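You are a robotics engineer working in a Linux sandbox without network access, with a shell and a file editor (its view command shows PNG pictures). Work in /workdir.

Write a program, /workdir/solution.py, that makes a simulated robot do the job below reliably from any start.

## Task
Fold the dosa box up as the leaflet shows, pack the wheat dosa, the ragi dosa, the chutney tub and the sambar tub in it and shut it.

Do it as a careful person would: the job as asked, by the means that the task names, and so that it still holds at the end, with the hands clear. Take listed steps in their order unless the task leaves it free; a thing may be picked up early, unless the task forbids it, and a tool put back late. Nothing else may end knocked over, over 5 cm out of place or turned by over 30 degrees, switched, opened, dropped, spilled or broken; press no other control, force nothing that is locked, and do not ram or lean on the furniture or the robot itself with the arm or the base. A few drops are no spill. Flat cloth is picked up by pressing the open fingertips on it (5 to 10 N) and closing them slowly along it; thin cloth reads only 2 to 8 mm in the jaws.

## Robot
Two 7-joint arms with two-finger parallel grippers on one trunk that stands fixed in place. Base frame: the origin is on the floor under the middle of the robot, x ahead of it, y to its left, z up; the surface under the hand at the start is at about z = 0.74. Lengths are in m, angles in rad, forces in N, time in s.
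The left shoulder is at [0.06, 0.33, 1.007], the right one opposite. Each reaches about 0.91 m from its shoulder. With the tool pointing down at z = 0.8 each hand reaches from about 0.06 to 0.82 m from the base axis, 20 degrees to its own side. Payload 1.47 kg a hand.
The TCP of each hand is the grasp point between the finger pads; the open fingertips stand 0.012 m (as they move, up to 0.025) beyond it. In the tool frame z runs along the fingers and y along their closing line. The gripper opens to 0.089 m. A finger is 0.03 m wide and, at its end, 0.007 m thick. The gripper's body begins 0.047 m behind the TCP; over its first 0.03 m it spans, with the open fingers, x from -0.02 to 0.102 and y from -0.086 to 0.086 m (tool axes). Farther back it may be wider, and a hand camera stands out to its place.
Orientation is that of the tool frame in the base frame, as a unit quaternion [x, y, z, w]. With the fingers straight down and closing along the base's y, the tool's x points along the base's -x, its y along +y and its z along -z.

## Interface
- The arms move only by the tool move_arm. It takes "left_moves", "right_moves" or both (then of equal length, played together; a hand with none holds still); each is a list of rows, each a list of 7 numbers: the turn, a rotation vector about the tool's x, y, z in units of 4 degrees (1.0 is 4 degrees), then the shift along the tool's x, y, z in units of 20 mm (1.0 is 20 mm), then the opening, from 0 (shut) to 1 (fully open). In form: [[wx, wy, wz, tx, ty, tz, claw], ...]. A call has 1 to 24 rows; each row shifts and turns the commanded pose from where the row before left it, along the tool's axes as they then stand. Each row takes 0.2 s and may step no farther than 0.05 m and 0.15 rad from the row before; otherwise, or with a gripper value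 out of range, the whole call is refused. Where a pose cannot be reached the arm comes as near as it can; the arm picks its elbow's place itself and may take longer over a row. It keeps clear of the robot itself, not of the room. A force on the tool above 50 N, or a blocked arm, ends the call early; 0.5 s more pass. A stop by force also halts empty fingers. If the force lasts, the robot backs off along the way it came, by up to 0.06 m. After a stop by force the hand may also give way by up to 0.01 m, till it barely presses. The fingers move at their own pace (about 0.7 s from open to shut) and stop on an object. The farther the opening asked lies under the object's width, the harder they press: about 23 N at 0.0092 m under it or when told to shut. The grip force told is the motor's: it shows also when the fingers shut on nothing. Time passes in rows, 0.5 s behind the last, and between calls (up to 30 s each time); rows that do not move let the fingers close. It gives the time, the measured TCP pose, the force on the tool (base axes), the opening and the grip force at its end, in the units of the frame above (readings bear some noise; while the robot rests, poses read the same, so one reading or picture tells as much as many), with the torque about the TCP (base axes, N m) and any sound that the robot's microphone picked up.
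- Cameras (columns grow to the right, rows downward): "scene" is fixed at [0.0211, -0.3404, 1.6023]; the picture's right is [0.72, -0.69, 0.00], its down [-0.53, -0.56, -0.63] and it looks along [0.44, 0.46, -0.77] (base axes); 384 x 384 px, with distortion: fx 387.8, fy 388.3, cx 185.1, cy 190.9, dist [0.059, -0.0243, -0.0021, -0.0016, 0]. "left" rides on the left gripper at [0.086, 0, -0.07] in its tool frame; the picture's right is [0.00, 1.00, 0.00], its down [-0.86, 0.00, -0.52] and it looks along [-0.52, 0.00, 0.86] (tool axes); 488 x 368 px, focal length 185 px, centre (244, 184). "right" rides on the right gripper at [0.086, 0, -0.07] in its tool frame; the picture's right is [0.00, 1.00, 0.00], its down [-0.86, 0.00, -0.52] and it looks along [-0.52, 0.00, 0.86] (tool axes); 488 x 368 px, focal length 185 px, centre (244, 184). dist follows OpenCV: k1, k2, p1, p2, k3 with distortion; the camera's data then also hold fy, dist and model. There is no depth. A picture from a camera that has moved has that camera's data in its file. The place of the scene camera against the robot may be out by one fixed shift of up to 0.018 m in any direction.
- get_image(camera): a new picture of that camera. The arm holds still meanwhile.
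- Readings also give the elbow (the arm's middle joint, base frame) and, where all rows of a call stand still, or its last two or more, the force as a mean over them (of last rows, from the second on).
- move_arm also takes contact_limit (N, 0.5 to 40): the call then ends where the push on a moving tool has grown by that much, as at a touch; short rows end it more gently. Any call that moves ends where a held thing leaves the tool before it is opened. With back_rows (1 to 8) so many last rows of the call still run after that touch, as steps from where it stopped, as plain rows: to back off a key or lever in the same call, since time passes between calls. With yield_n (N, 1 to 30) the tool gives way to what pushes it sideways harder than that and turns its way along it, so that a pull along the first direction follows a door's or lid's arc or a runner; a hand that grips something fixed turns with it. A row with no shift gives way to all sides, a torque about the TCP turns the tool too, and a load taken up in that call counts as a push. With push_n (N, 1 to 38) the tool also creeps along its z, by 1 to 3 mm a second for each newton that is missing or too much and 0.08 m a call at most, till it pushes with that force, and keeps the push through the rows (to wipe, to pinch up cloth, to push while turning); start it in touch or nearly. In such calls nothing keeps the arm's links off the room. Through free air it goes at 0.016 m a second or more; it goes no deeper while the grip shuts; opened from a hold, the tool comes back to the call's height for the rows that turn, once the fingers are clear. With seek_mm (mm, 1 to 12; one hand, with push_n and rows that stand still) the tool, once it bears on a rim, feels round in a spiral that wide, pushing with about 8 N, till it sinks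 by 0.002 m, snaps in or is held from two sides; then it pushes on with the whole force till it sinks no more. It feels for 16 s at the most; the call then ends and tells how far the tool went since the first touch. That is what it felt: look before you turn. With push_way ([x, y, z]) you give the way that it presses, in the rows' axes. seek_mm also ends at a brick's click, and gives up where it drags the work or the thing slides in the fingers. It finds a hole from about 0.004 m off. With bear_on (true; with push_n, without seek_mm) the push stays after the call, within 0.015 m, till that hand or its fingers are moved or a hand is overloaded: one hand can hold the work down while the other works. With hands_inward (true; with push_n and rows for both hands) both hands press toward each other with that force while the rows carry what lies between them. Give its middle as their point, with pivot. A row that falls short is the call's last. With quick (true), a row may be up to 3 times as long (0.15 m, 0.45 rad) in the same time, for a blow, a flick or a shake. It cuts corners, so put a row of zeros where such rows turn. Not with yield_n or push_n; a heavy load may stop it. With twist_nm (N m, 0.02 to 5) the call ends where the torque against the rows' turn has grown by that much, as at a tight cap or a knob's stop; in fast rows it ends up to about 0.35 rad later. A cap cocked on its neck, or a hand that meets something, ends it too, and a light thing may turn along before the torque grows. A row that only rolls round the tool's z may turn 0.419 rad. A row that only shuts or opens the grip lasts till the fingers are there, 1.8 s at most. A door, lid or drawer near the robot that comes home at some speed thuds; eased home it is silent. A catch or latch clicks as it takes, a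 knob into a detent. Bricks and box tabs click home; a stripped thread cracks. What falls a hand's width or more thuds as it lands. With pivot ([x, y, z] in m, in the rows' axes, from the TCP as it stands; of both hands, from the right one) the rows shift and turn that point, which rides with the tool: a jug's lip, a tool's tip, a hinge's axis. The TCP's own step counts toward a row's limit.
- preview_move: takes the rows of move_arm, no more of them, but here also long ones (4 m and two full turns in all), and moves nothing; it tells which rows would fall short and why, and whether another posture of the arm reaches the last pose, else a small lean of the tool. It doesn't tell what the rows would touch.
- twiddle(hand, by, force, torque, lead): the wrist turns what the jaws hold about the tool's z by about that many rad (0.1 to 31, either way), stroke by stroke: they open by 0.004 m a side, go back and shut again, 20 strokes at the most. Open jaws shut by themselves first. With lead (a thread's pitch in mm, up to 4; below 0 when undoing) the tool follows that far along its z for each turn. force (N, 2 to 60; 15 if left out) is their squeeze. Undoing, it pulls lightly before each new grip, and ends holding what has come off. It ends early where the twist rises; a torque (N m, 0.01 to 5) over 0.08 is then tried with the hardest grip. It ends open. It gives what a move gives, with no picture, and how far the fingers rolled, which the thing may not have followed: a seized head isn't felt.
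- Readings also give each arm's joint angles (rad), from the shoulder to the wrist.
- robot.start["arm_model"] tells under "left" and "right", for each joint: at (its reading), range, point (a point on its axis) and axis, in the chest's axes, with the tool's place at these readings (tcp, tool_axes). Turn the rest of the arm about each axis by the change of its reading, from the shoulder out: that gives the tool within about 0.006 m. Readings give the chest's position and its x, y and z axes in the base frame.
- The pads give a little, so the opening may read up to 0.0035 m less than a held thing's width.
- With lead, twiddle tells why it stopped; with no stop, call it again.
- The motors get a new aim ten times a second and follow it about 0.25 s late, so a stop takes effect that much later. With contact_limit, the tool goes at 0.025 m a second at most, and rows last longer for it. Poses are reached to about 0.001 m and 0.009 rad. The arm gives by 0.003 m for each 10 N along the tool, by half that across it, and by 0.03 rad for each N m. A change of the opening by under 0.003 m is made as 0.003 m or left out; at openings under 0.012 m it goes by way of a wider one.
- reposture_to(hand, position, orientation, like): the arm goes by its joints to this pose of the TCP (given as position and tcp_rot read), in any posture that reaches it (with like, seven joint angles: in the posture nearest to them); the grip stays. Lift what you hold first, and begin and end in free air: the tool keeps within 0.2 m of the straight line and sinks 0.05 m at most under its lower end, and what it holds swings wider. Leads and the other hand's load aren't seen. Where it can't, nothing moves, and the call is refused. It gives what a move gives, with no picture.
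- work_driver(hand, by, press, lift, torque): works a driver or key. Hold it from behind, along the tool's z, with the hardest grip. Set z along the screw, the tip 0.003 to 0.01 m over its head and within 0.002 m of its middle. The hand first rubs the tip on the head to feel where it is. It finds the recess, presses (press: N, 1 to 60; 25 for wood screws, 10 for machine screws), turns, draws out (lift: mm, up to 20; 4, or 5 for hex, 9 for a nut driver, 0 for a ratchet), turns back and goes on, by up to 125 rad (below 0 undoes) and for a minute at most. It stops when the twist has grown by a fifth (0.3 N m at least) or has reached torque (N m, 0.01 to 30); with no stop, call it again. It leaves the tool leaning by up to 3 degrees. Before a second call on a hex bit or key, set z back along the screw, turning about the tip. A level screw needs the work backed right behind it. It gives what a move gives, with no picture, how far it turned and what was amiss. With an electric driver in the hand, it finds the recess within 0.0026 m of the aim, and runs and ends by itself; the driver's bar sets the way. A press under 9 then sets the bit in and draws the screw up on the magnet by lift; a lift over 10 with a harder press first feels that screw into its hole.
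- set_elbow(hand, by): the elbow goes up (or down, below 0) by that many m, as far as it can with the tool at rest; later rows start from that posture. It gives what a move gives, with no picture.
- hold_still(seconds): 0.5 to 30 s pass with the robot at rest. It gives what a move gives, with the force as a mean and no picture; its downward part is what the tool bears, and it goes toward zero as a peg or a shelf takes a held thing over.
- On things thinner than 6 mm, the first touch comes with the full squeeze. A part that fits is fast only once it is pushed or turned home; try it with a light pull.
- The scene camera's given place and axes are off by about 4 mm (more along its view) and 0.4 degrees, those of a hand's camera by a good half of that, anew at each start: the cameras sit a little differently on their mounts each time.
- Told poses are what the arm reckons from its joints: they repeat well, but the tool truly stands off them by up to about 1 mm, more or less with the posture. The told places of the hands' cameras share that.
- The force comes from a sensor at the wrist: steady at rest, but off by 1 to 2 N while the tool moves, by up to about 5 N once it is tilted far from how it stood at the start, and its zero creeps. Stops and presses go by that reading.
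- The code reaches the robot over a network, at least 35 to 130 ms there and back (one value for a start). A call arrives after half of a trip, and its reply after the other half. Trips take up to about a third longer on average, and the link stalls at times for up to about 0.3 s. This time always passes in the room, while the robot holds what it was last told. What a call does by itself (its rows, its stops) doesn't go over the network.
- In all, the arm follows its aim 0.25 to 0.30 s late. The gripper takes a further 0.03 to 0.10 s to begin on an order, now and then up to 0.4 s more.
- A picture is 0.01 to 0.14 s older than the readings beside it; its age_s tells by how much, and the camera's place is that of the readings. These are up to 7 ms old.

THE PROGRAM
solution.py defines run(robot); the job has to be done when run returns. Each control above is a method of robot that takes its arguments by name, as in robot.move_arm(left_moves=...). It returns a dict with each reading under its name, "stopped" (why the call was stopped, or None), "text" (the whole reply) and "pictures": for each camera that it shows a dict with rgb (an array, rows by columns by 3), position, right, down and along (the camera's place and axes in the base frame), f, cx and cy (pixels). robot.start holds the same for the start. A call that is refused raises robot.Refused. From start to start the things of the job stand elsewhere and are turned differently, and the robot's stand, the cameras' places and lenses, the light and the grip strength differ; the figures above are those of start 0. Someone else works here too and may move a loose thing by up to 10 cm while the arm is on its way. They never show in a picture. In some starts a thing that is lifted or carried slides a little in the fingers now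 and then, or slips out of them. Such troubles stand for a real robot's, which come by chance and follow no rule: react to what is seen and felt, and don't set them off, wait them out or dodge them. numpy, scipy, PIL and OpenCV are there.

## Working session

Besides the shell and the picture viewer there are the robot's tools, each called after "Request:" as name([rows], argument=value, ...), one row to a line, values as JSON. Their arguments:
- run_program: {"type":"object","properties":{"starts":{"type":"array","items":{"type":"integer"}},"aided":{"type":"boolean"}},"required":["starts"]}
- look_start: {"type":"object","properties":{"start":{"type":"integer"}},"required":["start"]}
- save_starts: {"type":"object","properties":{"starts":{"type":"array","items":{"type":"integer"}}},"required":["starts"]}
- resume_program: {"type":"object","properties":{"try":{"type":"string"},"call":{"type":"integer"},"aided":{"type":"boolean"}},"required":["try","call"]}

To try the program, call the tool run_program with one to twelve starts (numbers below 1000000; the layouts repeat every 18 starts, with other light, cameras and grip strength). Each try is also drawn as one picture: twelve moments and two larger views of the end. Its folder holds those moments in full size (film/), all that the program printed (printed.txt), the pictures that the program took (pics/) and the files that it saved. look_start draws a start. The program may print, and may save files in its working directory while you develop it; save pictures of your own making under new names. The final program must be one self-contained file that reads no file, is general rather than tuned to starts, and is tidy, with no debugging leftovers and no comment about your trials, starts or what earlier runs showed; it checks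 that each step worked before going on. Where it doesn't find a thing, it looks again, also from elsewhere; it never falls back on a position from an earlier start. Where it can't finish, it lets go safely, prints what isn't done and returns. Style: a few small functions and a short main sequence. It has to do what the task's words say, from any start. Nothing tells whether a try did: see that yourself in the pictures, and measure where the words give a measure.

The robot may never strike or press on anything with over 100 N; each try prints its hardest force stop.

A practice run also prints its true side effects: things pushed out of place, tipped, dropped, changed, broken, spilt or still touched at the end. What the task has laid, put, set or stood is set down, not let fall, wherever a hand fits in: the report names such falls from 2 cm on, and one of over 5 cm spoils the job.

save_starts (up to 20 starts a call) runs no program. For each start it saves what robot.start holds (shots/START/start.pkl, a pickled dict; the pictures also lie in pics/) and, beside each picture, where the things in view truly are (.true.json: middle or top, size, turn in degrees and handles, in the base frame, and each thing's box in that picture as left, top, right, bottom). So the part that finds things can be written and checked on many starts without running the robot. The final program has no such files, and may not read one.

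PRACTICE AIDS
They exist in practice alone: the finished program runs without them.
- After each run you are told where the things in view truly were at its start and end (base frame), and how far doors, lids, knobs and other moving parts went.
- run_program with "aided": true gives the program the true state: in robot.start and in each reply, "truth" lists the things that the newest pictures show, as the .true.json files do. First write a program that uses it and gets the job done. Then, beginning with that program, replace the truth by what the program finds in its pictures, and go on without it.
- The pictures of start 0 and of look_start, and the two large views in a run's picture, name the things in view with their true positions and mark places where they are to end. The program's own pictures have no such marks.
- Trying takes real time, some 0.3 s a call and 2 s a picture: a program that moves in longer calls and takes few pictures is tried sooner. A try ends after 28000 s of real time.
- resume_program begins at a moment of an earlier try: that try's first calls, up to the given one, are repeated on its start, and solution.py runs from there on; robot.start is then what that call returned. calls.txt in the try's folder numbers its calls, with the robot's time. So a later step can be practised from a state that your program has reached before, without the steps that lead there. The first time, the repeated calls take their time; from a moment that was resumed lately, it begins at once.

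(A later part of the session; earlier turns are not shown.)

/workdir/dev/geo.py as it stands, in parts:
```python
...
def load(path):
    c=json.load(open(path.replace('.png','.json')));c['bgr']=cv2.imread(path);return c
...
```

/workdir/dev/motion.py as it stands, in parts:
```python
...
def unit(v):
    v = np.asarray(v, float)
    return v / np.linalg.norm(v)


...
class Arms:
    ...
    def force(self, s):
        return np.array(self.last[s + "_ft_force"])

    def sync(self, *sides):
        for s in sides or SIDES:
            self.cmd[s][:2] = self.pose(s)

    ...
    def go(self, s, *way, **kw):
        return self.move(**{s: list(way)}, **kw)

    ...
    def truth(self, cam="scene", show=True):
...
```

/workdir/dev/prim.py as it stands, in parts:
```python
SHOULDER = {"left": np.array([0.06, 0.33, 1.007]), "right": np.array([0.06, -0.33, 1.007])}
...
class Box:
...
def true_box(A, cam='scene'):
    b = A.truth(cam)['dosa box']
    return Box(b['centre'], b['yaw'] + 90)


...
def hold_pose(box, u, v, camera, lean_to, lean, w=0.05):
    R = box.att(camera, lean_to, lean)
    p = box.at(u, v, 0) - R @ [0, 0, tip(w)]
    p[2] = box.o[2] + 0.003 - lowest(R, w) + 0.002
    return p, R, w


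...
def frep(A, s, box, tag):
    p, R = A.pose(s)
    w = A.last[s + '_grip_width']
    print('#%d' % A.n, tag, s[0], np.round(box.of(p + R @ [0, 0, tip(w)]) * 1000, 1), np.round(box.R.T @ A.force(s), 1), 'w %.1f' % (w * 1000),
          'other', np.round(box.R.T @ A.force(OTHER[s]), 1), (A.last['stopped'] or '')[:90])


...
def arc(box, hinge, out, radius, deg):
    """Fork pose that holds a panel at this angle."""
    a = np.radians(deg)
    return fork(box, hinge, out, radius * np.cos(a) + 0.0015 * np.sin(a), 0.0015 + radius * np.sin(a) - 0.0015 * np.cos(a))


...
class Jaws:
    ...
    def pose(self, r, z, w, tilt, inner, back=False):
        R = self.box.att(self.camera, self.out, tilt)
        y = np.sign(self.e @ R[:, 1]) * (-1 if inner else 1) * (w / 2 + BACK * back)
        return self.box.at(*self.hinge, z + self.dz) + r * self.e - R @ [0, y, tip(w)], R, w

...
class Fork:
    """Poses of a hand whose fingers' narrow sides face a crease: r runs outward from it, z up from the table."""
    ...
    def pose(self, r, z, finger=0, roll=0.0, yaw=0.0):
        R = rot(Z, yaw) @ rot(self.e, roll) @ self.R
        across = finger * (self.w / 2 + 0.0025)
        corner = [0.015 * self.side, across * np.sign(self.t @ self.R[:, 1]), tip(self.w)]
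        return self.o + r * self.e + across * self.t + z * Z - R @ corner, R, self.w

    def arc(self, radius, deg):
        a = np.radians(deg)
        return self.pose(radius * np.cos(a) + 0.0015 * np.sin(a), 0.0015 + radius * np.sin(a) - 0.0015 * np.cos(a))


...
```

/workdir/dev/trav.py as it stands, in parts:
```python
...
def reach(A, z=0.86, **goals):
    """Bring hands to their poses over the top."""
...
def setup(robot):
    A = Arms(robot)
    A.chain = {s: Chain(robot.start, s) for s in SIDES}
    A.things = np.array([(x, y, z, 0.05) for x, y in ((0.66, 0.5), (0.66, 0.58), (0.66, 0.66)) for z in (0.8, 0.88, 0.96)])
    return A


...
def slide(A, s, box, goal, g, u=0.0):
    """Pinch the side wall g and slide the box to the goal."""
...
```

```bash
cd /workdir && for t in 13 14 15 16 20 21 22 24; do echo "=== t$t"; cat dev/t$t.py; done; cat shots/0/*.true.json 2>/dev/null | head -5; ls shots/0 shots/0/pics
```

```text
=== t13

def run(robot):
    A = Arms(robot)
    box = true_box(A, 'left')
    fold_ears(A, box, 'left')
    unbear(A, 'right')
    box = true_box(A, 'right')
    travel(A, 0.87, left=hold_pose(box, 0, 0.035, 90, 90, 10, 0), right=fork(box, (-0.1, -0.1), -90, 0.03, 0.09))
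    bear(A, 'left', 25)
    fold_ears(A, box, 'right')
    unbear(A, 'left', 0.1)
    box = true_box(A, 'left')
    A.go('right', (box.at(0, -0.14, 0.14),))
    slide(A, 'left', box, Box(box.at(0.05, -0.02, 0), box.yaw), 1)
    box = true_box(A, 'left')
    s, h = 'left', 'right'
    FLIP[0] = True
    hinge, out, L = np.array([-0.0865, 0.015]), 180, 0.1015
    print(travel(A, 0.87, **{h: hold_pose(box, 0.04, -0.045, -90, -90, 10, 0.0), s: fork(box, hinge, out, L + 0.009, 0.005)}))
    bear(A, h)
    hinge = lift(A, s, box, hinge, out, L, 11)
    A.go(s, *[arc(box, hinge, out, 0.092, a) for a in (65, 78, 90)], step=0.01)
    A.call('hold_still', seconds=3); frep(A, s, box, 'up'); A.truth(h)
    A.go(s, arc(box, hinge, out, 0.092, 70), fork(box, hinge, out, 0.085, 0.08), step=0.02)
    box = true_box(A, 'left')
    J = Jaws(box, (-0.0865, 0.03), 180, 90)
    P = lambda r, z, w=0, t=0: J.pose(r / 1000, z / 1000, w / 1000, t, True)
    print(travel(A, 0.87, **{s: P(92, 58)})); A.truth(h)
    for pts in (((68, 63), (41, 80), (8, 87)), ((-12, 82),), ((-24, 69),), ((-30, 56),)):
        A.go(s, *[P(*q) for q in pts], (), step=0.008); jrep(A, s, J, 'over'); A.truth(s)
=== t14

def run(robot):
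    A = Arms(robot)
    s, h = 'left', 'right'
    box = true_box(A, 'left')
    J = Jaws(box, (-0.0865, 0.0), 180, 90)
    P = lambda r, z, w=0, t=0: J.pose(r / 1000, z / 1000, w / 1000, t, True)
    for pts in (((92, 62), (66, 70), (40, 86), (8, 93)), ((-10, 92), (-23, 85)), ((-25, 72),), ((-26, 62),), ((-27, 52),)):
        A.go(s, *[P(*q) for q in pts], (), step=0.008); jrep(A, s, J, 'over'); A.truth(s)
    A.go(s, P(-26, 52, 42), (), step=0.003); jrep(A, s, J, 'open'); A.truth(s)
    for q in ((-27, 44, 38), (-26, 36, 33), (-22, 29, 26), (-16, 24, 19), (-11, 20, 12)):
        A.go(s, P(*q), (), (), step=0.003); jrep(A, s, J, 'down'); A.truth(s)
    A.go(s, (P(-8.5, 18, 10)[0], None, 0.004), (), ()); jrep(A, s, J, 'squeeze'); A.truth(s)
    A.go(s, (None, None, 0.04), (), (), ())
    A.go(s, (A.cmd[s][0] + 0.1 * Z,)); A.truth(s)
=== t15

def run(robot):
    A = Arms(robot)
    s, h = 'left', 'right'
    box = true_box(A, 'left')
    J = Jaws(box, (-0.0865, 0.0), 180, 90)
    P = lambda r, z, w=0, t=0: J.pose(r / 1000, z / 1000, w / 1000, t, True)
    for q in ((-27, 25, 29), (-27, 17, 29), (-27, 10, 29), (-24, 10, 25.5), (-21, 10, 22.5)):
        A.go(s, P(*q), (), (), step=0.003); jrep(A, s, J, 'down'); A.truth(s)
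    for r, z in ((-17, 11), (-13, 13), (-10, 15), (-8.5, 17)):
        A.go(s, (P(r, z, 1.5 - r)[0], None, 0.0), (), ()); jrep(A, s, J, 'squeeze'); A.truth(s)
    A.go(s, (None, None, 0.04), (), (), ())
    A.go(s, (A.cmd[s][0] + 0.1 * Z,)); A.truth(s)
=== t16

def run(robot):
    A = Arms(robot)
    s, h = 'left', 'right'
    box = true_box(A, 'left')
    J = Jaws(box, (-0.0865, 0.0), 180, 90)
    A.go(s, J.pose(-0.0035, 0.07, 0, 0, True), J.pose(-0.0035, 0.056, 0, 0, True))
    A.go(s, (), (), (), (), push_n=25); print(A.last['text']); A.truth(s)
    unbear(A, s); unbear(A, h); A.truth(s)
    A.go(h, (PARK[h],))
    box = true_box(A, 'left')
    slide(A, s, box, Box((0.385, 0.17), -10), 1)
    box = true_box(A, 'left')
    crease(A, 'left', 'right', box, hold_pose(box, 0.2275, -0.06, -90, -100, 20, 0), (0.2275, 0.0965), 90, 0.0395, True, 10, 145)
    box = true_box(A, 'left')
    crease(A, 'right', 'left', box, hold_pose(box, 0.2275, 0.04, 90, 90, 10, 0), (0.2275, -0.0965), -90, 0.0395, False, 10, 145)
    box = true_box(A, 'left')
    crease(A, 'left', 'right', box, hold_pose(box, 0.19, -0.03, -120, -120, 20, 0), (0.297, 0.02), 0, 0.04, False, 11, 173)
=== t20

def run(robot):
    A = Arms(robot)
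    print('arm_model' in robot.start)
    box = true_box(A, 'right')
    s, h = 'left', 'right'
    A.move(left=[(A.cmd[s][0] + 0.12 * Z, None, 0)], right=[(A.cmd[h][0] + 0.06 * Z, None, 0)])
    jump(A, h, PARK[h] + 0.05 * Z, attitude(-100))
    R = box.att(0)
    def P(phi, back=0.0, up=0.0):
        t1 = min(90, 40 + (phi - 43.5) * 0.62)
        u, z = lid_point(t1, phi - t1, 0.140, -0.0015) if phi > 90 else lid_point(t1, phi - t1, 0.1625, -0.0015) - [0, 0.022]
        return box.at(u + back, 0.02, z + up) - R @ [-0.015, 0, tip(0)], R, 0
    jump(A, s, *P(43.5, 0.02, 0.08)[:2])
    Rh = box.att(-90, -90, 20)
    H = lambda z: (box.at(-0.055, -0.1015, z) - Rh @ [-0.007, 0, tip(0)], Rh, 0)
    jump(A, h, *H(0.12)[:2])
    A.move(left=[P(43.5, 0.02)], right=[H(0.053)])
    print(A.last[s + '_joint angles'], A.last[h + '_joint angles'])
    bear(A, h, 12); A.truth(h)
    A.go(s, P(43.5))
    for phi in (70, 90, 110, 125, 140, 152):
        A.go(s, P(phi - 10), P(phi), (), step=0.015); frep(A, s, box, 'lid %d' % phi); A.truth(h)
    A.sync(h); A.go(h, (A.cmd[h][0] + 0.03 * Z + box.R @ [0, -0.03, 0],)); A.truth(h)
    for phi in (160, 166, 170, 175, 179):
        why = A.go(s, P(phi), (), step=0.005, contact_limit=12); frep(A, s, box, 'lid %d' % phi); A.truth(h)
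    A.go(s, (), (), (), (), push_n=20); frep(A, s, box, 'press'); A.truth(h)
    unbear(A, s); A.truth(h)
    A.call('hold_still', seconds=5); A.truth(h)
    print(A.last[s + '_joint angles'], A.last[h + '_joint angles'])
=== t21

def run(robot):
    A = setup(robot)
    s, h = 'left', 'right'
    box = true_box(A, 'left')
    slide(A, s, box, Box((0.35, 0.17), -11), 1)
    box = true_box(A, 'left')
    crease(A, 'left', 'right', box, hold_pose(box, 0.19, -0.05, -90, -110, 20, 0), (0.297, 0.02), 0, 0.04, False, 9, 167, 5)
    crease(A, 'left', 'right', box, None, (0.2275, 0.0965), 90, 0.0395, True, 8, 90, 0)
    unbear(A, 'right')
    box = true_box(A, 'left')
    crease(A, 'right', 'left', box, hold_pose(box, 0.2275, 0.05, 90, 90, 10, 0), (0.2275, -0.0965), -90, 0.0395, True, 8, 90, 0)
    unbear(A, 'left')
    box = true_box(A, 'right')
    raise_lid(A, box)
=== t22

def pack(A, box, T, name, u, v, soft):
    s = 'right'
    it = T[name]
    cam = box.yaw + ((it['yaw'] - box.yaw + 90) % 180 - 90 if soft else 0)
    p = np.r_[it['centre'][:2], 0.7503 + 0.004 + tip(0.033 if soft else 0.05)]
    w0 = 0.052 if soft else 0.07
    reach(A, 0.87, **{s: (p, attitude(cam), w0), 'left': parked('left')} if name == 'wheat dosa' else {s: (p, attitude(cam), w0)})
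    for w in np.arange(0.0365 if soft else 0.0535, 0.02, -0.0031):
        A.go(s, (None, None, w), ()); print(name, 'ask %.1f' % (w * 1000), A.last['right_grip_width'], A.last['right_gripper_force'], A.force(s))
        if A.last['right_gripper_force'] > 2.5:
            break
    A.go(s, (p + 0.08 * Z,), (), (), (), step=0.02, carrying=True); print('lifted', A.last['right_grip_width'], A.last['right_gripper_force'], A.force(s))
    A.look(s)
    q = box.at(u, v, 0.003 + p[2] - 0.7503)
    A.go(s, (np.r_[q[:2], p[2] + 0.08], box.att(0)), (q + 0.01 * Z,), step=0.025, carrying=True)
    A.go(s, (q,), (), step=0.004, carrying=True); print('set', A.force(s))
    A.go(s, (None, None, w + 0.012))
    A.go(s, (q + 0.08 * Z,))


def run(robot):
    A = setup(robot)
    T = A.truth('right'); T.update(A.truth('scene'))
    box = Box(T['dosa box']['centre'], T['dosa box']['yaw'] + 90)
    A.go('right', (A.cmd['right'][0] + [-0.02, -0.06, 0.03],))
    pack(A, box, T, 'wheat dosa', 0.008, 0.055, True)
    pack(A, box, T, 'ragi dosa', 0.008, 0.006, True)
    pack(A, box, T, 'chutney tub', 0.04, -0.052, False)
    pack(A, box, T, 'sambar tub', -0.025, -0.052, False)
    A.truth('right')
=== t24

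def run(robot):
    A = setup(robot)
    box = true_box(A, 'right')
    def W(s, phi, alpha, out=0.0, a=0.12, b=0.027):
        g = SIGN[s]
        t1 = np.interp(phi, (36, 80, 110, 135), (33, 68, 80, 90))
        c, n = np.cos(np.radians(alpha)), np.sin(np.radians(alpha))
        u, z = lid_point(t1, phi - t1, a, b * n - 0.0015 * c)
        R = box.att(g * 90, g * 90, 30)
        return box.at(u, g * (0.0965 + b * c + 0.0015 * n + out), z) - R @ [-0.015, 0, tip(0)], R, 0
    both = lambda *way, **kw: A.move(**{s: [W(s, *x) for x in way] for s in SIDES}, **kw)
    def rep(tag):
        print(tag, *[np.round(box.R.T @ A.force(s), 1) for s in SIDES]); A.truth('right')
    A.go('right', (A.cmd['right'][0] + [-0.03, 0, 0.12], None, 0))
    reach(A, 0.96, **{s: W(s, 36, 46, 0.025) for s in SIDES})
    both((36, 46, 0.003), (36, 60), (38, 75), (40, 88), (42, 98), step=0.005); rep('squeezed')
    for phi in (70, 95, 115, 130, 140, 150, 160):
        both(*[(phi - d, 98) for d in ((10, 0) if phi < 135 else (0,))], step=0.008); rep(phi)
    both((160, 98, 0.02), step=0.008); rep('off')
    A.call('hold_still', seconds=3); rep('later')
shots/0:
pics
start.pkl

shots/0/pics:
000_left.json
000_left.png
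000_left.true.json
000_right.json
000_right.png
000_right.true.json
000_scene.json
000_scene.png
000_scene.true.json
```

```bash
cd /workdir && cat runs/032_start0/printed.txt | cut -c1-260; ls runs/002_start0/pics | head -30
```

```text
True
   truth ([0.349, 0.168, 0.741], -101.0, 0) bw=40 fw=89 lbe=85 ls=89 l=4 lf=102 rbe=86 rlw=90 rs=90 wt=91
jump right [ 0.3  -0.29  0.    2.39 -0.    1.04  2.04] [0.307, -0.295, -0.01, 2.393, -0.002, 1.042, 2.046] dt 4.6 [-0.2  0.   0.1]
jump left [ 0.33  0.44 -0.    1.46 -0.    1.24  0.14] [0.319, 0.445, 0.016, 1.452, -0.003, 1.248, 0.143] dt 2.3 [ 0.5  0.4 -0.5]
jump right [ 1.07 -0.11 -0.    2.56  0.29  0.38  2.57] [1.0, -0.11, 0.065, 2.555, 0.295, 0.384, 2.571] dt 1.6 [-0.3  0.4 -0.6]
[0.319, 0.501, 0.017, 1.6, -0.012, 1.037, 0.148] [1.021, 0.082, 0.093, 2.578, 0.553, 0.164, 2.342]
   bear right [ 0.  -0.3  4.2]
   truth ([0.349, 0.168, 0.741], -101.0, 0) bw=40 fw=89 iw=88 llw=86 l=4 lf=102 rbe=86 rlw=90 rs=90 wt=91
#10 lid 70 l [184.8  19.7 171.9] [-0.1 -0.1 -0.1] w 0.0 other [-0.9 -0.2 11.6] 
   truth ([0.349, 0.168, 0.742], -101.0, 0) bw=63 fw=89 iw=88 llw=86 l=6 lf=102 rbe=88 rlw=90 rs=90 wt=91
#12 lid 90 l [119.8  19.9 186.2] [ 0.1  0.  -0.2] w 0.0 other [-0.9 -0.2 11.7] 
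   truth ([0.349, 0.168, 0.742], -101.0, 0) bw=79 fw=89 iw=88 llw=86 l=8 lf=102 rbe=89 rlw=90 rs=90 wt=91
#14 lid 110 l [ 62.2  19.4 180.2] [ 0.7  0.2 -0.1] w 0.0 other [-0.9 -0.3 11.5] 
   truth ([0.348, 0.169, 0.742], -100.0, 0) bw=90 fw=89 iw=88 llw=86 l=16 lf=102 rbe=90 rlw=90 rs=90 wt=91
#16 lid 125 l [ 22.1  19.9 164.3] [0.8 0.6 0.2] w 0.0 other [-0.8 -0.3 11.3] 
   truth ([0.346, 0.171, 0.743], -99.0, 1) bw=90 fw=89 iw=88 llw=86 l=34 lf=102 rbe=90 rlw=90 rs=90 wt=91
#18 lid 140 l [ -4.9  19.6 140.4] [ 0.7 -0.1  0.1] w 0.0 other [-0.8  0.8 11.2] 
   truth ([0.346, 0.172, 0.742], -99.0, 0) fw=89 iw=88 llw=86 ls=89 l=48 lf=102 rbe=90 rlw=90 rs=90 wt=91
#20 lid 152 l [-21.7  19.7 115.8] [0.6 0.3 0.8] w 0.0 other [-0.8  0.9 10.9] 
   truth ([0.346, 0.172, 0.742], -99.0, 0) fw=89 iw=88 llw=87 ls=89 l=61 lf=102 rbe=90 rlw=90 rs=89 wt=91
   truth ([0.345, 0.171, 0.741], -99.0, 0) bw=90 fw=89 lbe=90 llw=87 ls=89 l=61 lf=102 rlw=90 rs=89 wt=91
#24 lid 160 l [-29.3  20.3  97.8] [ 0.4 -0.1  0.5] w 0.0 other [-0.  -0.4  0.6] 
   truth ([0.344, 0.172, 0.741], -99.0, 0) bw=90 fw=89 lbe=90 llw=87 ls=89 l=69 lf=102 rlw=90 rs=89 wt=91
#26 lid 166 l [-34.   20.1  84.3] [-0.2 -0.1  0.5] w 0.0 other [ 0.1 -0.4  0.5] 
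   truth ([0.344, 0.172, 0.741], -99.0, 0) bw=90 fw=89 lbe=90 llw=87 ls=89 l=75 lf=101 rlw=90 rs=89 wt=91
#28 lid 170 l [-36.6  20.   74.2] [-0.2 -0.5  0.6] w 0.0 other [-0.2 -0.4  0.6] 
   truth ([0.343, 0.173, 0.741], -98.0, 0) bw=90 fw=89 iw=88 llw=88 ls=89 l=79 lf=101 rlw=90 rs=89 wt=91
#30 lid 175 l [-38.   19.8  61.9] [0.  0.3 0.6] w 0.0 other [-0.2 -0.1  0.5] 
   truth ([0.342, 0.173, 0.741], -98.0, 0) bw=90 fw=89 iw=88 llw=88 ls=89 l=85 lf=101 rlw=90 rs=89 wt=91
#32 lid 179 l [-38.5  19.8  52.1] [ 0.1 -0.3  0.4] w 0.0 other [-0.1 -0.3  0.5] 
   truth ([0.342, 0.173, 0.741], -98.0, 0) bw=90 fw=89 lbe=90 llw=88 ls=89 l=89 lf=101 rlw=90 rs=89 wt=91
#34 press l [-36.3  19.4  45.5] [-6.5  1.5 19.8] w 0.0 other [-0.2 -0.2  0.5] 
   truth ([0.343, 0.172, 0.741], -98.0, 0) bw=90 fw=89 lbe=90 llw=88 ls=90 l=93 lf=101 rlw=90 rs=90 wt=91
   truth ([0.343, 0.172, 0.742], -98.0, 0) bw=85 fw=89 lbe=89 llw=88 ls=90 l=76 lf=101 rlw=90 rs=90 wt=91
   truth ([0.343, 0.172, 0.741], -98.0, 0) bw=85 fw=89 lbe=89 llw=88 ls=90 l=76 lf=101 rlw=90 rs=90 wt=91
[0.386, -0.475, 0.108, 2.813, 0.066, 0.801, 0.246] [0.984, -0.082, 0.101, 2.702, 0.548, 0.211, 2.33]
000_left.json
000_left.png
000_right.json
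000_right.png
000_scene.json
000_scene.png
002_scene.json
002_scene.png
005_left.json
005_left.png
008_left.json
008_left.png
010_left.json
010_left.png
012_left.json
012_left.png
014_left.json
014_left.png
017_left.json
017_left.png
019_left.json
019_left.png
021_left.json
021_left.png
023_left.json
023_left.png
026_left.json
026_left.png
030_left.json
030_left.png
```

```bash
cd /workdir && python -c "
import json
d=json.load(open('shots/0/pics/000_scene.true.json'))
t=d['things'] if isinstance(d,dict) else d
for x in t: print(x)
" | cut -c1-400; ls *.png dev/*.png tmp 2>/dev/null | head -80
```

```text
{'name': 'dosa box', 'centre': [0.447, 0.21, 0.741], 'size': [0.203, 0.173, 0.003], 'yaw': -105.0, 'tilt': 0, 'foot_top_z': [0.74, 0.743], 'box': [115, 159, 202, 232]}
{'name': 'wheat dosa', 'centre': [0.412, -0.051, 0.765], 'size': [0.128, 0.033, 0.031], 'yaw': -161.0, 'tilt': 0, 'foot_top_z': [0.75, 0.781], 'box': [197, 231, 232, 281]}
{'name': 'dosa box inside', 'top': [0.448, 0.209, 0.743], 'size': [0.176, 0.136], 'yaw': -105.0}
{'name': 'ragi dosa', 'centre': [0.431, -0.118, 0.765], 'size': [0.128, 0.033, 0.031], 'yaw': -166.0, 'tilt': 0, 'foot_top_z': [0.75, 0.781], 'box': [222, 245, 260, 295]}
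{'name': 'chutney tub', 'centre': [0.501, -0.195, 0.767], 'size': [0.051, 0.051, 0.034], 'yaw': -164.0, 'tilt': 0, 'foot_top_z': [0.75, 0.784], 'box': [276, 259, 300, 283]}
{'name': 'sambar tub', 'centre': [0.414, -0.221, 0.767], 'size': [0.051, 0.051, 0.034], 'yaw': -164.0, 'tilt': 0, 'foot_top_z': [0.75, 0.784], 'box': [261, 290, 286, 316]}
{'name': 'dosa box left back ear', 'centre': [0.586, 0.302, 0.741], 'handles': [[0.603, 0.288, 0.741]], 'moves': 'turns', 'axis': [-0.26, -0.97, 0.0], 'pivot': [0.56, 0.31, 0.741], 'now': 0.0, 'shut_open': [90.0, 0.0], 'box': [160, 146, 183, 159]}
{'name': 'dosa box back wall', 'centre': [0.554, 0.181, 0.741], 'moves': 'turns', 'axis': [-0.26, -0.97, 0.0], 'pivot': [0.53, 0.187, 0.741], 'now': -0.0, 'shut_open': [90.0, 0.0], 'box': [169, 154, 216, 207]}
{'name': 'dosa box left lid wing', 'centre': [0.688, 0.264, 0.741], 'handles': [[0.703, 0.275, 0.741]], 'moves': 'turns', 'axis': [0.97, -0.26, 0.0], 'pivot': [0.681, 0.247, 0.741], 'now': 0.0, 'shut_open': [90.0, 0.0], 'box': [183, 133, 226, 154]}
{'name': 'dosa box lid', 'centre': [0.656, 0.154, 0.741], 'moves': 'turns', 'axis': [-0.26, -0.97, 0.0], 'pivot': [0.577, 0.175, 0.741], 'now': 0.0, 'shut_open': [90.0, 0.0], 'box': [183, 138, 256, 199]}
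{'name': 'dosa box left side', 'centre': [0.479, 0.331, 0.741], 'moves': 'turns', 'axis': [0.97, -0.26, 0.0], 'pivot': [0.473, 0.308, 0.741], 'now': 0.0, 'shut_open': [90.0, 0.0], 'box': [109, 150, 167, 179]}
{'name': 'parts board', 'centre': [0.438, -0.141, 0.745], 'size': [0.2, 0.26, 0.01], 'yaw': -164.0, 'tilt': 0, 'foot_top_z': [0.74, 0.75], 'box': [183, 224, 318, 344]}
{'name': 'dosa box right back ear', 'centre': [0.521, 0.06, 0.741], 'handles': [[0.541, 0.059, 0.741]], 'moves': 'turns', 'axis': [-0.26, -0.97, 0.0], 'pivot': [0.494, 0.066, 0.741], 'now': 0.0, 'shut_open': [90.0, 0.0], 'box': [202, 201, 225, 220]}
{'name': 'dosa box lid flap', 'centre': [0.753, 0.127, 0.741], 'handles': [[0.765, 0.124, 0.741]], 'moves': 'turns', 'axis': [-0.26, -0.97, 0.0], 'pivot': [0.734, 0.133, 0.741], 'now': 0.0, 'shut_open': [90.0, 0.0], 'box': [229, 137, 270, 172]}
{'name': 'dosa box right lid wing', 'centre': [0.629, 0.041, 0.741], 'handles': [[0.636, 0.025, 0.741]], 'moves': 'turns', 'axis': [-0.97, 0.26, 0.0], 'pivot': [0.63, 0.06, 0.741], 'now': 0.0, 'shut_open': [90.0, 0.0], 'box': [217, 183, 258, 203]}
{'name': 'dosa box right side', 'centre': [0.414, 0.088, 0.741], 'moves': 'turns', 'axis': [-0.97, 0.26, 0.0], 'pivot': [0.42, 0.112, 0.741], 'now': 0.0, 'shut_open': [90.0, 0.0], 'box': [145, 207, 209, 246]}
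```

```bash
cd /workdir && ls runs/002_start0/pics/*.png | head -40; ls /tmp/*.png | head -50; tail -c 2500 runs/032_start0/*.txt | cut -c1-300 | tail -30; ls runs/032_start0
```

```text
runs/002_start0/pics/000_left.png
runs/002_start0/pics/000_right.png
runs/002_start0/pics/000_scene.png
runs/002_start0/pics/002_scene.png
runs/002_start0/pics/005_left.png
runs/002_start0/pics/008_left.png
runs/002_start0/pics/010_left.png
runs/002_start0/pics/012_left.png
runs/002_start0/pics/014_left.png
runs/002_start0/pics/017_left.png
runs/002_start0/pics/019_left.png
runs/002_start0/pics/021_left.png
runs/002_start0/pics/023_left.png
runs/002_start0/pics/026_left.png
runs/002_start0/pics/030_left.png
runs/002_start0/pics/032_left.png
runs/002_start0/pics/034_left.png
runs/002_start0/pics/036_left.png
runs/002_start0/pics/039_left.png
/tmp/a.png
/tmp/all_a.png
/tmp/all_b.png
/tmp/b.png
/tmp/l_a.png
/tmp/l_b.png
/tmp/m.png
/tmp/o.png
/tmp/o_030.png
/tmp/o_032.png
/tmp/o_034.png
/tmp/o_036.png
/tmp/s0_left.png
/tmp/s0_right.png
/tmp/s0_scene.png
/tmp/tour.png
300 443.6 s get_image

==> runs/032_start0/printed.txt <==
l=6 lf=102 rbe=88 rlw=90 rs=90 wt=91
#12 lid 90 l [119.8  19.9 186.2] [ 0.1  0.  -0.2] w 0.0 other [-0.9 -0.2 11.7] 
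   truth ([0.349, 0.168, 0.742], -101.0, 0) bw=79 fw=89 iw=88 llw=86 l=8 lf=102 rbe=89 rlw=90 rs=90 wt=91
#14 lid 110 l [ 62.2  19.4 180.2] [ 0.7  0.2 -0.1] w 0.0 other [-0.9 -0.3 11.5] 
   truth ([0.348, 0.169, 0.742], -100.0, 0) bw=90 fw=89 iw=88 llw=86 l=16 lf=102 rbe=90 rlw=90 rs=90 wt=91
#16 lid 125 l [ 22.1  19.9 164.3] [0.8 0.6 0.2] w 0.0 other [-0.8 -0.3 11.3] 
   truth ([0.346, 0.171, 0.743], -99.0, 1) bw=90 fw=89 iw=88 llw=86 l=34 lf=102 rbe=90 rlw=90 rs=90 wt=91
#18 lid 140 l [ -4.9  19.6 140.4] [ 0.7 -0.1  0.1] w 0.0 other [-0.8  0.8 11.2] 
   truth ([0.346, 0.172, 0.742], -99.0, 0) fw=89 iw=88 llw=86 ls=89 l=48 lf=102 rbe=90 rlw=90 rs=90 wt=91
#20 lid 152 l [-21.7  19.7 115.8] [0.6 0.3 0.8] w 0.0 other [-0.8  0.9 10.9] 
   truth ([0.346, 0.172, 0.742], -99.0, 0) fw=89 iw=88 llw=87 ls=89 l=61 lf=102 rbe=90 rlw=90 rs=89 wt=91
   truth ([0.345, 0.171, 0.741], -99.0, 0) bw=90 fw=89 lbe=90 llw=87 ls=89 l=61 lf=102 rlw=90 rs=89 wt=91
#24 lid 160 l [-29.3  20.3  97.8] [ 0.4 -0.1  0.5] w 0.0 other [-0.  -0.4  0.6] 
   truth ([0.344, 0.172, 0.741], -99.0, 0) bw=90 fw=89 lbe=90 llw=87 ls=89 l=69 lf=102 rlw=90 rs=89 wt=91
#26 lid 166 l [-34.   20.1  84.3] [-0.2 -0.1  0.5] w 0.0 other [ 0.1 -0.4  0.5] 
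   truth ([0.344, 0.172, 0.741], -99.0, 0) bw=90 fw=89 lbe=90 llw=87 ls=89 l=75 lf=101 rlw=90 rs=89 wt=91
#28 lid 170 l [-36.6  20.   74.2] [-0.2 -0.5  0.6] w 0.0 other [-0.2 -0.4  0.6] 
   truth ([0.343, 0.173, 0.741], -98.0, 0) bw=90 fw=89 iw=88 llw=88 ls=89 l=79 lf=101 rlw=90 rs=89 wt=91
#30 lid 175 l [-38.   19.8  61.9] [0.  0.3 0.6] w 0.0 other [-0.2 -0.1  0.5] 
   truth ([0.342, 0.173, 0.741], -98.0, 0) bw=90 fw=89 iw=88 llw=88 ls=89 l=85 lf=101 rlw=90 rs=89 wt=91
#32 lid 179 l [-38.5  19.8  52.1] [ 0.1 -0.3  0.4] w 0.0 other [-0.1 -0.3  0.5] 
   truth ([0.342, 0.173, 0.741], -98.0, 0) bw=90 fw=89 lbe=90 llw=88 ls=89 l=89 lf=101 rlw=90 rs=89 wt=91
#34 press l [-36.3  19.4  45.5] [-6.5  1.5 19.8] w 0.0 other [-0.2 -0.2  0.5] 
   truth ([0.343, 0.172, 0.741], -98.0, 0) bw=90 fw=89 lbe=90 llw=88 ls=90 l=93 lf=101 rlw=90 rs=90 wt=91
   truth ([0.343, 0.172, 0.742], -98.0, 0) bw=85 fw=89 lbe=89 llw=88 ls=90 l=76 lf=101 rlw=90 rs=90 wt=91
   truth ([0.343, 0.172, 0.741], -98.0, 0) bw=85 fw=89 lbe=89 llw=88 ls=90 l=76 lf=101 rlw=90 rs=90 wt=91
[0.386, -0.475, 0.108, 2.813, 0.066, 0.801, 0.246] [0.984, -0.082, 0.101, 2.702, 0.548, 0.211, 2.33]
calls.txt
film
film.png
pics
printed.txt
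solution.py
```

View /tmp/l_a.png

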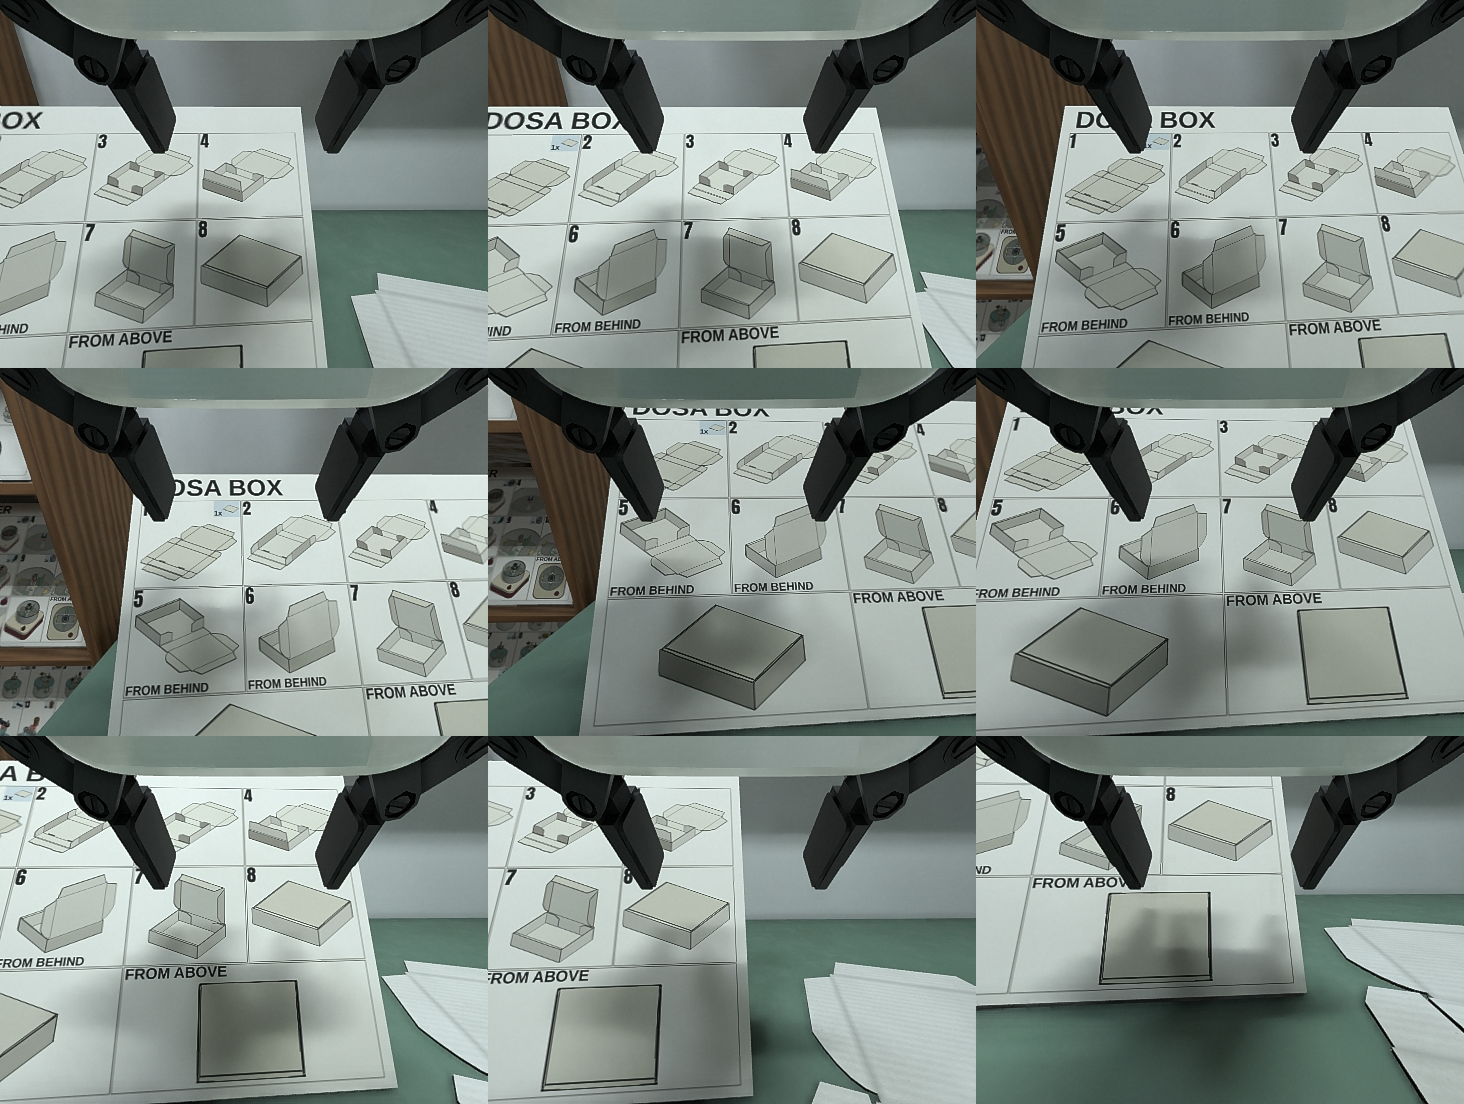

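View /tmp/l_b.png

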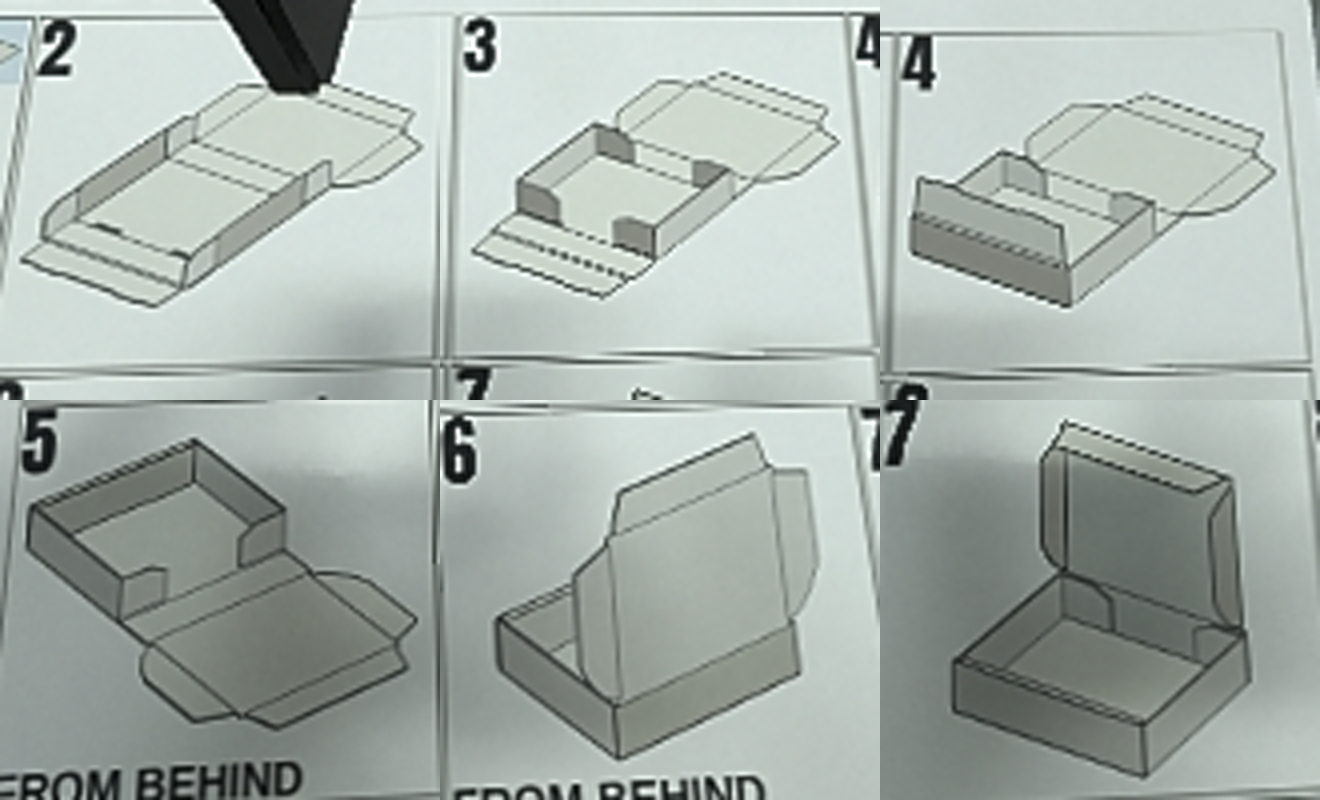

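View /workdir/runs/032_start0/film.png

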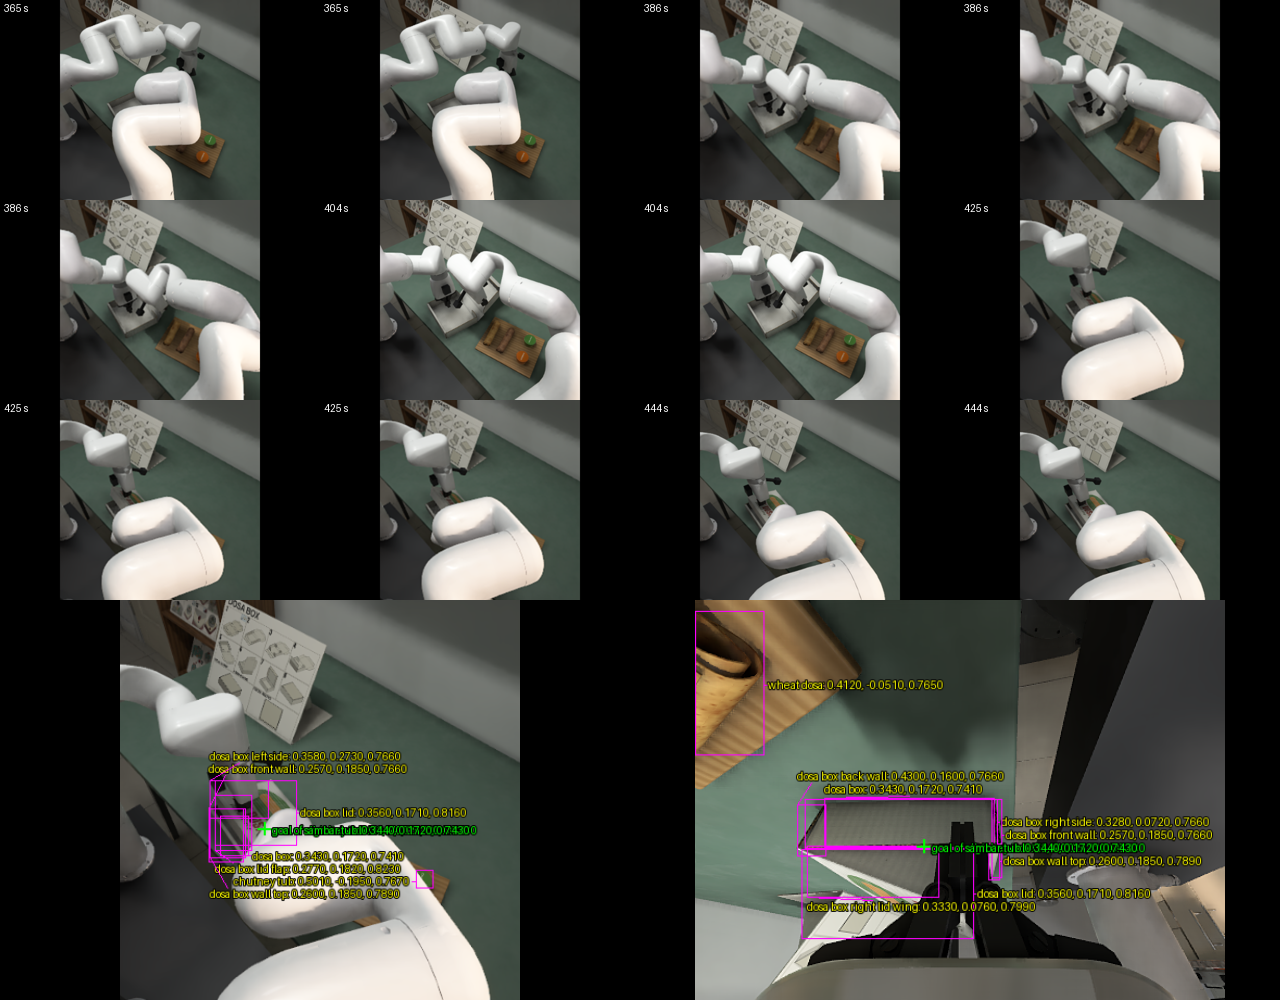

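```bash
cd /workdir && cut -c1-220 runs/033_start0/printed.txt; cat runs/033_start0/calls.txt | sed -n '158,240p' | awk '{printf "%s:%s:%s ", $1,$2,$4}'
```

```text
   truth ([0.497, 0.186, 0.741], -104.0, 0) fw=89 iw=88 lbe=82 ls=90 rbe=85 rs=90 wt=91
   reach lr t=243
   truth ([0.352, 0.17, 0.742], -101.0, 0) fw=89 iw=88 lbe=82 lfe=90 ls=90 rbe=85 rs=90 wt=91
   reach rl t=258
   bear right [ 6.4  5.7 21.3]
   bear right [-6.4 -3.6 36. ]
   bear right [-3.4  0.6 32.2]
#20 edge l [351.7  22.6   2.6] [ 8.9  1.1 -0.8] w 49.9 other [-4.4 -0.1 32.7] 
#21 rolled l [350.8  23.2   4.4] [ 8.4  2.3 -1.8] w 49.9 other [-4.7 -0.1 32.6] 
#22 passed l [351.5  20.9   5.2] [10.2  1.  -1.4] w 49.6 other [-4.5 -0.2 32.8] 
#23 ridden l [338.2  21.4  25.2] [ 4.5  1.4 -0.6] w 49.6 other [-4.4  0.1 32.6] 
   truth ([0.35, 0.168, 0.742], -100.0, 0) lbe=82 ls=90 lf=97 rbe=85 rs=90
   reach l t=290
#33 edge l [227.1 155.    0.8] [-0.8  6.5  1. ] w 49.9 other [-4.1  0.  32.6] 
#34 rolled l [226.9 154.2   2.7] [ 0.5  7.3 -0.4] w 49.6 other [-4.2  0.  32.1] 
#35 passed l [229.3 155.2   3.1] [-0.9  8.3  0.1] w 49.6 other [-3.5 -0.2 32.6] 
#36 ridden l [228.3 142.4  24.6] [ 0.7  5.8 -1. ] w 49.9 other [-2.9  0.4 31.7] 
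   truth ([0.35, 0.168, 0.742], -100.0, 0) iw=88 lbe=82 llw=46 ls=90 lf=97 rbe=85 rs=90
   truth ([0.349, 0.167, 0.742], -100.0, 0) iw=88 lbe=82 llw=46 ls=90 lf=97 rbe=85 rs=90
   reach lr t=317
   bear left [ 3.7 -4.1 27.6]
   bear left [-1.4  0.9 33.3]
   bear left [-0.5  3.  33.1]
#51 edge r [ 229.8 -154.3    1.2] [-0.8 -7.5  1.7] w 49.9 other [-0.8  3.2 32.8] 
#52 rolled r [ 229.3 -153.9    3. ] [-0.  -6.9 -0.6] w 49.6 other [-0.9  3.1 32.7] 
#53 passed r [ 227.6 -154.     3. ] [ 0.1 -8.5  0.4] w 49.9 other [-0.8  2.9 32.9] 
#54 ridden r [ 228.  -143.6   23.9] [-0.2 -7.4 -0.9] w 49.6 other [-1.2  3.1 32.9] 
   truth ([0.349, 0.167, 0.742], -100.0, 0) lbe=82 llw=46 ls=90 lf=97 rbe=85 rlw=46 rs=90 wt=91
   truth ([0.342, 0.166, 0.742], -100.0, 0) lbe=82 llw=46 ls=90 lf=97 rbe=85 rlw=46 rs=90 wt=91
   reach rl t=342
   bear left [-0.3 -4.8 23.1]
   bear left [-2.1  0.2 25.5]
#66 pinch r p [0.5138 0.038  0.7826] err [ 1.9 -0.1  3.6] [-0.1 -0.2  0.1] F [ 1.8 -0.9  3.9] w 0.0031 19.8
#67 up r [ 74.  -98.  100.5] [ 3.8 -6.5  9.5] w 2.8 other [-3.1 -1.  23.9] 
   truth ([0.34, 0.167, 0.741], -101.0, 0) bw=85 fw=89 iw=88 lbe=89 ls=89 l=-2 lf=97 rbe=89 rlw=90 rs=90 wt=91
#70 back r [125.8 -95.8  88.1] [-4.4 -1.3  0.1] w 3.1 other [-1.4  2.8 24.7] 
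   truth ([0.342, 0.167, 0.741], -100.0, 0) bw=45 fw=89 iw=88 lbe=86 ls=89 l=19 lf=97 rbe=86 rlw=89 rs=90 wt=91
   truth ([0.342, 0.167, 0.741], -100.0, 0) bw=37 fw=89 iw=88 lbe=85 ls=89 l=4 lf=97 rbe=85 rlw=51 rs=90 wt=91
158:235.6:get_image 159:235.7:get_image 160:237.5:move_arm 161:240.1:reposture_to 162:243.3:reposture_to 163:244.5:move_arm 164:245.7:move_arm 165:248.8:move_arm 166:249.8:move_arm 167:250.8:move_arm 168:250.8:get_image 169:251.6:move_arm 170:254.8:reposture_to 171:257.5:reposture_to 172:258.9:move_arm 173:260.7:move_arm 174:261.9:move_arm 175:263.2:move_arm 176:265.9:move_arm 177:267.7:move_arm 178:268.9:move_arm 179:270.7:move_arm 180:272.3:move_arm 181:274.7:move_arm 182:277.7:move_arm 183:283.3:hold_still 184:285.9:move_arm 185:285.9:get_image 186:286.9:move_arm 187:289.7:reposture_to 188:291.1:move_arm 189:293.4:move_arm 190:294.4:move_arm 191:295.6:move_arm 192:297.5:move_arm 193:299.1:move_arm 194:301.6:move_arm 195:302.9:move_arm 196:305.0:move_arm 197:305.0:get_image 198:306.2:move_arm 199:306.3:get_image 200:307.3:move_arm 201:312.5:reposture_to 202:316.8:reposture_to 203:318.2:move_arm 204:320.0:move_arm 205:321.2:move_arm 206:322.4:move_arm 207:324.1:move_arm 208:325.2:move_arm 209:326.4:move_arm 210:328.2:move_arm 211:329.8:move_arm 212:332.2:move_arm 213:333.8:move_arm 214:336.0:move_arm 215:336.0:get_image 216:337.2:move_arm 217:337.3:get_image 218:338.3:move_arm 219:340.8:reposture_to 220:342.5:reposture_to 221:343.7:move_arm 222:345.6:move_arm 223:346.8:move_arm 224:348.1:move_arm 225:353.5:move_arm 226:353.6:get_image 227:359.1:hold_still 228:361.9:move_arm 229:362.0:get_image 230:363.4:move_arm 231:364.5:move_arm 232:365.7:move_arm 233:365.7:get_image 
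```

```bash
cd /workdir && cat >> dev/trav.py <<'EOF'


def bear(A, s, force=33, against=np.zeros(3)):
    """Press the card onto the table and keep pressing, with this sideways force on it."""
    p, R, _ = A.cmd[s]
    flat = np.array([1, 1, 0])
    lean = 0.42 * unit((SHOULDER[s] - p) * flat) - 0.2 * R[:, 2] * flat
    way = unit(-Z + lean)
    A.go(s, *[()] * 8, push_n=-force * way[2], bear_on=True, push_way=list(R.T @ way))
    print('   bear', s, A.force(s), np.round((A.pose(s)[0] - p) * 1000, 1))
    back = -(-Z + lean) * force * 0.00034
    for _ in range(3):
        miss = (A.force(s) + against) * flat
        if np.linalg.norm(miss) < 2.5:
            break
        A.go(s, (A.cmd[s][0] + miss * 0.0004,), (), (), push_n=force, bear_on=True, push_way=list(R.T @ -Z))
        back -= miss * 0.0004
        print('   bear', s, A.force(s), np.round((A.pose(s)[0] - p) * 1000, 1))
    A.back[s] = back


def unbear(A, s, dz=0.06):
    A.sync(s)
    p = A.cmd[s][0]
    A.go(s, (p + A.back[s] * 0.5,), (p + A.back[s],), (p + A.back[s] + 0.004 * Z,), (p + A.back[s] + dz * Z,), step=0.02)
    print('   unbear', s, np.round(A.back[s] * 1000, 1), np.round((A.pose(s)[0] - p) * 1000, 1))
    A.sync(s)
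EOF
sed -i 's/    A.things = np.array(\[(x, y, z, 0.05)/    A.back = {}\n&/' dev/trav.py
cat > dev/t25.py <<'EOF'

def walk(A, s, F, L, force, k, rise=0.010, top=48):
    """Raise a flat panel by its edge."""
    roll, yaw = k * np.degrees(rise / (F.w + 0.005)), k * np.degrees(0.0035 / (F.w + 0.005))
    push = dict(push_n=force, push_way=[F.side, 0, 0])
    rep = lambda tag: frep(A, s, F.box, tag)
    A.go(s, F.pose(L + 0.009, -0.004, k, 0, yaw), step=0.001, contact_limit=3)
    F.o = F.o + Z * (A.pose(s)[0] - F.pose(L + 0.009, 0, k, 0, yaw)[0])[2]
    A.sync(s)
    A.go(s, F.pose(L + 0.009, 0.0002, k, 0, yaw), F.pose(L + 0.002, 0.0002, k, 0, yaw))
    for _ in range(5):
        A.go(s, *[()] * 3, **push); rep('edge')
        if A.force(s) @ F.e > 0.75 * force:
            break
    felt = (A.pose(s)[0] - F.pose(L, 0, k, 0, yaw)[0]) @ F.e
    r = lambda z: 0.002 + np.sqrt(L * L - z * z)
    A.go(s, *[F.pose(r(rise * t), 0.0002 + 1.06 * rise * t, k, roll * t, yaw) for t in (0.05, 0.15, 0.3, 0.5, 0.75, 1)], **push); rep('rolled')
    A.go(s, *[F.pose(r(rise), 0.0002 + 1.06 * rise, k, roll, yaw * t) for t in (0.5, 0)],
         *[F.pose(r(rise), 0.0008, -k, roll, -yaw * t) for t in (0.3, 0.6, 1)], **push); rep('passed')
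    n = 8 + int(L / 0.018)
    zs = rise + (L * np.sin(np.radians(top)) - rise) * np.linspace(0, 1, n)[1:] ** (1 + 1.6 * L)
    A.go(s, *[F.pose(r(z), z - rise + 0.0008, -k, roll * max(0, 1 - (i + 1) / 3), -yaw * np.clip(2 - (i + 1) / 3, 0, 1)) for i, z in enumerate(zs)], **push); rep('ridden')
    A.sync(s)
    F.o = F.o + felt * F.e


def run(robot):
    A = setup(robot)
    s, h = 'left', 'right'
    box = true_box(A, 'left')
    slide(A, s, box, Box((0.35, 0.17), -11), 1)
    box = true_box(A, 'left')
    F, L = Fork(box, (0.0865, 0.0), 0, False, 0.05), 0.2505
    reach(A, **{h: hold_pose(box, -0.02, -0.03, -90, -90, 15, 0), s: F.pose(L + 0.009, 0.005, 1, 0, 3.6)})
    bear(A, h, 28, 3 * F.e)
    walk(A, s, F, L, 5.5, 1, rise=0.010, top=38); A.truth(s)
    way = [F.arc(L - 0.025, a) for a in (50, 60, 70, 80, 90)]
    A.go(s, *way, step=0.02); frep(A, s, box, 'up'); A.truth(h)
    A.go(s, *way[::-1], F.arc(L - 0.015, 40), F.arc(L, 30), F.pose(L + 0.01, 0.13), step=0.03); A.truth(s)
    A.go(s, F.pose(L + 0.01, 0.21))
    A.truth(h)
EOF
cat dev/motion.py dev/prim.py dev/kin.py dev/trav.py dev/t25.py > solution.py
```

```text
(no output)
```

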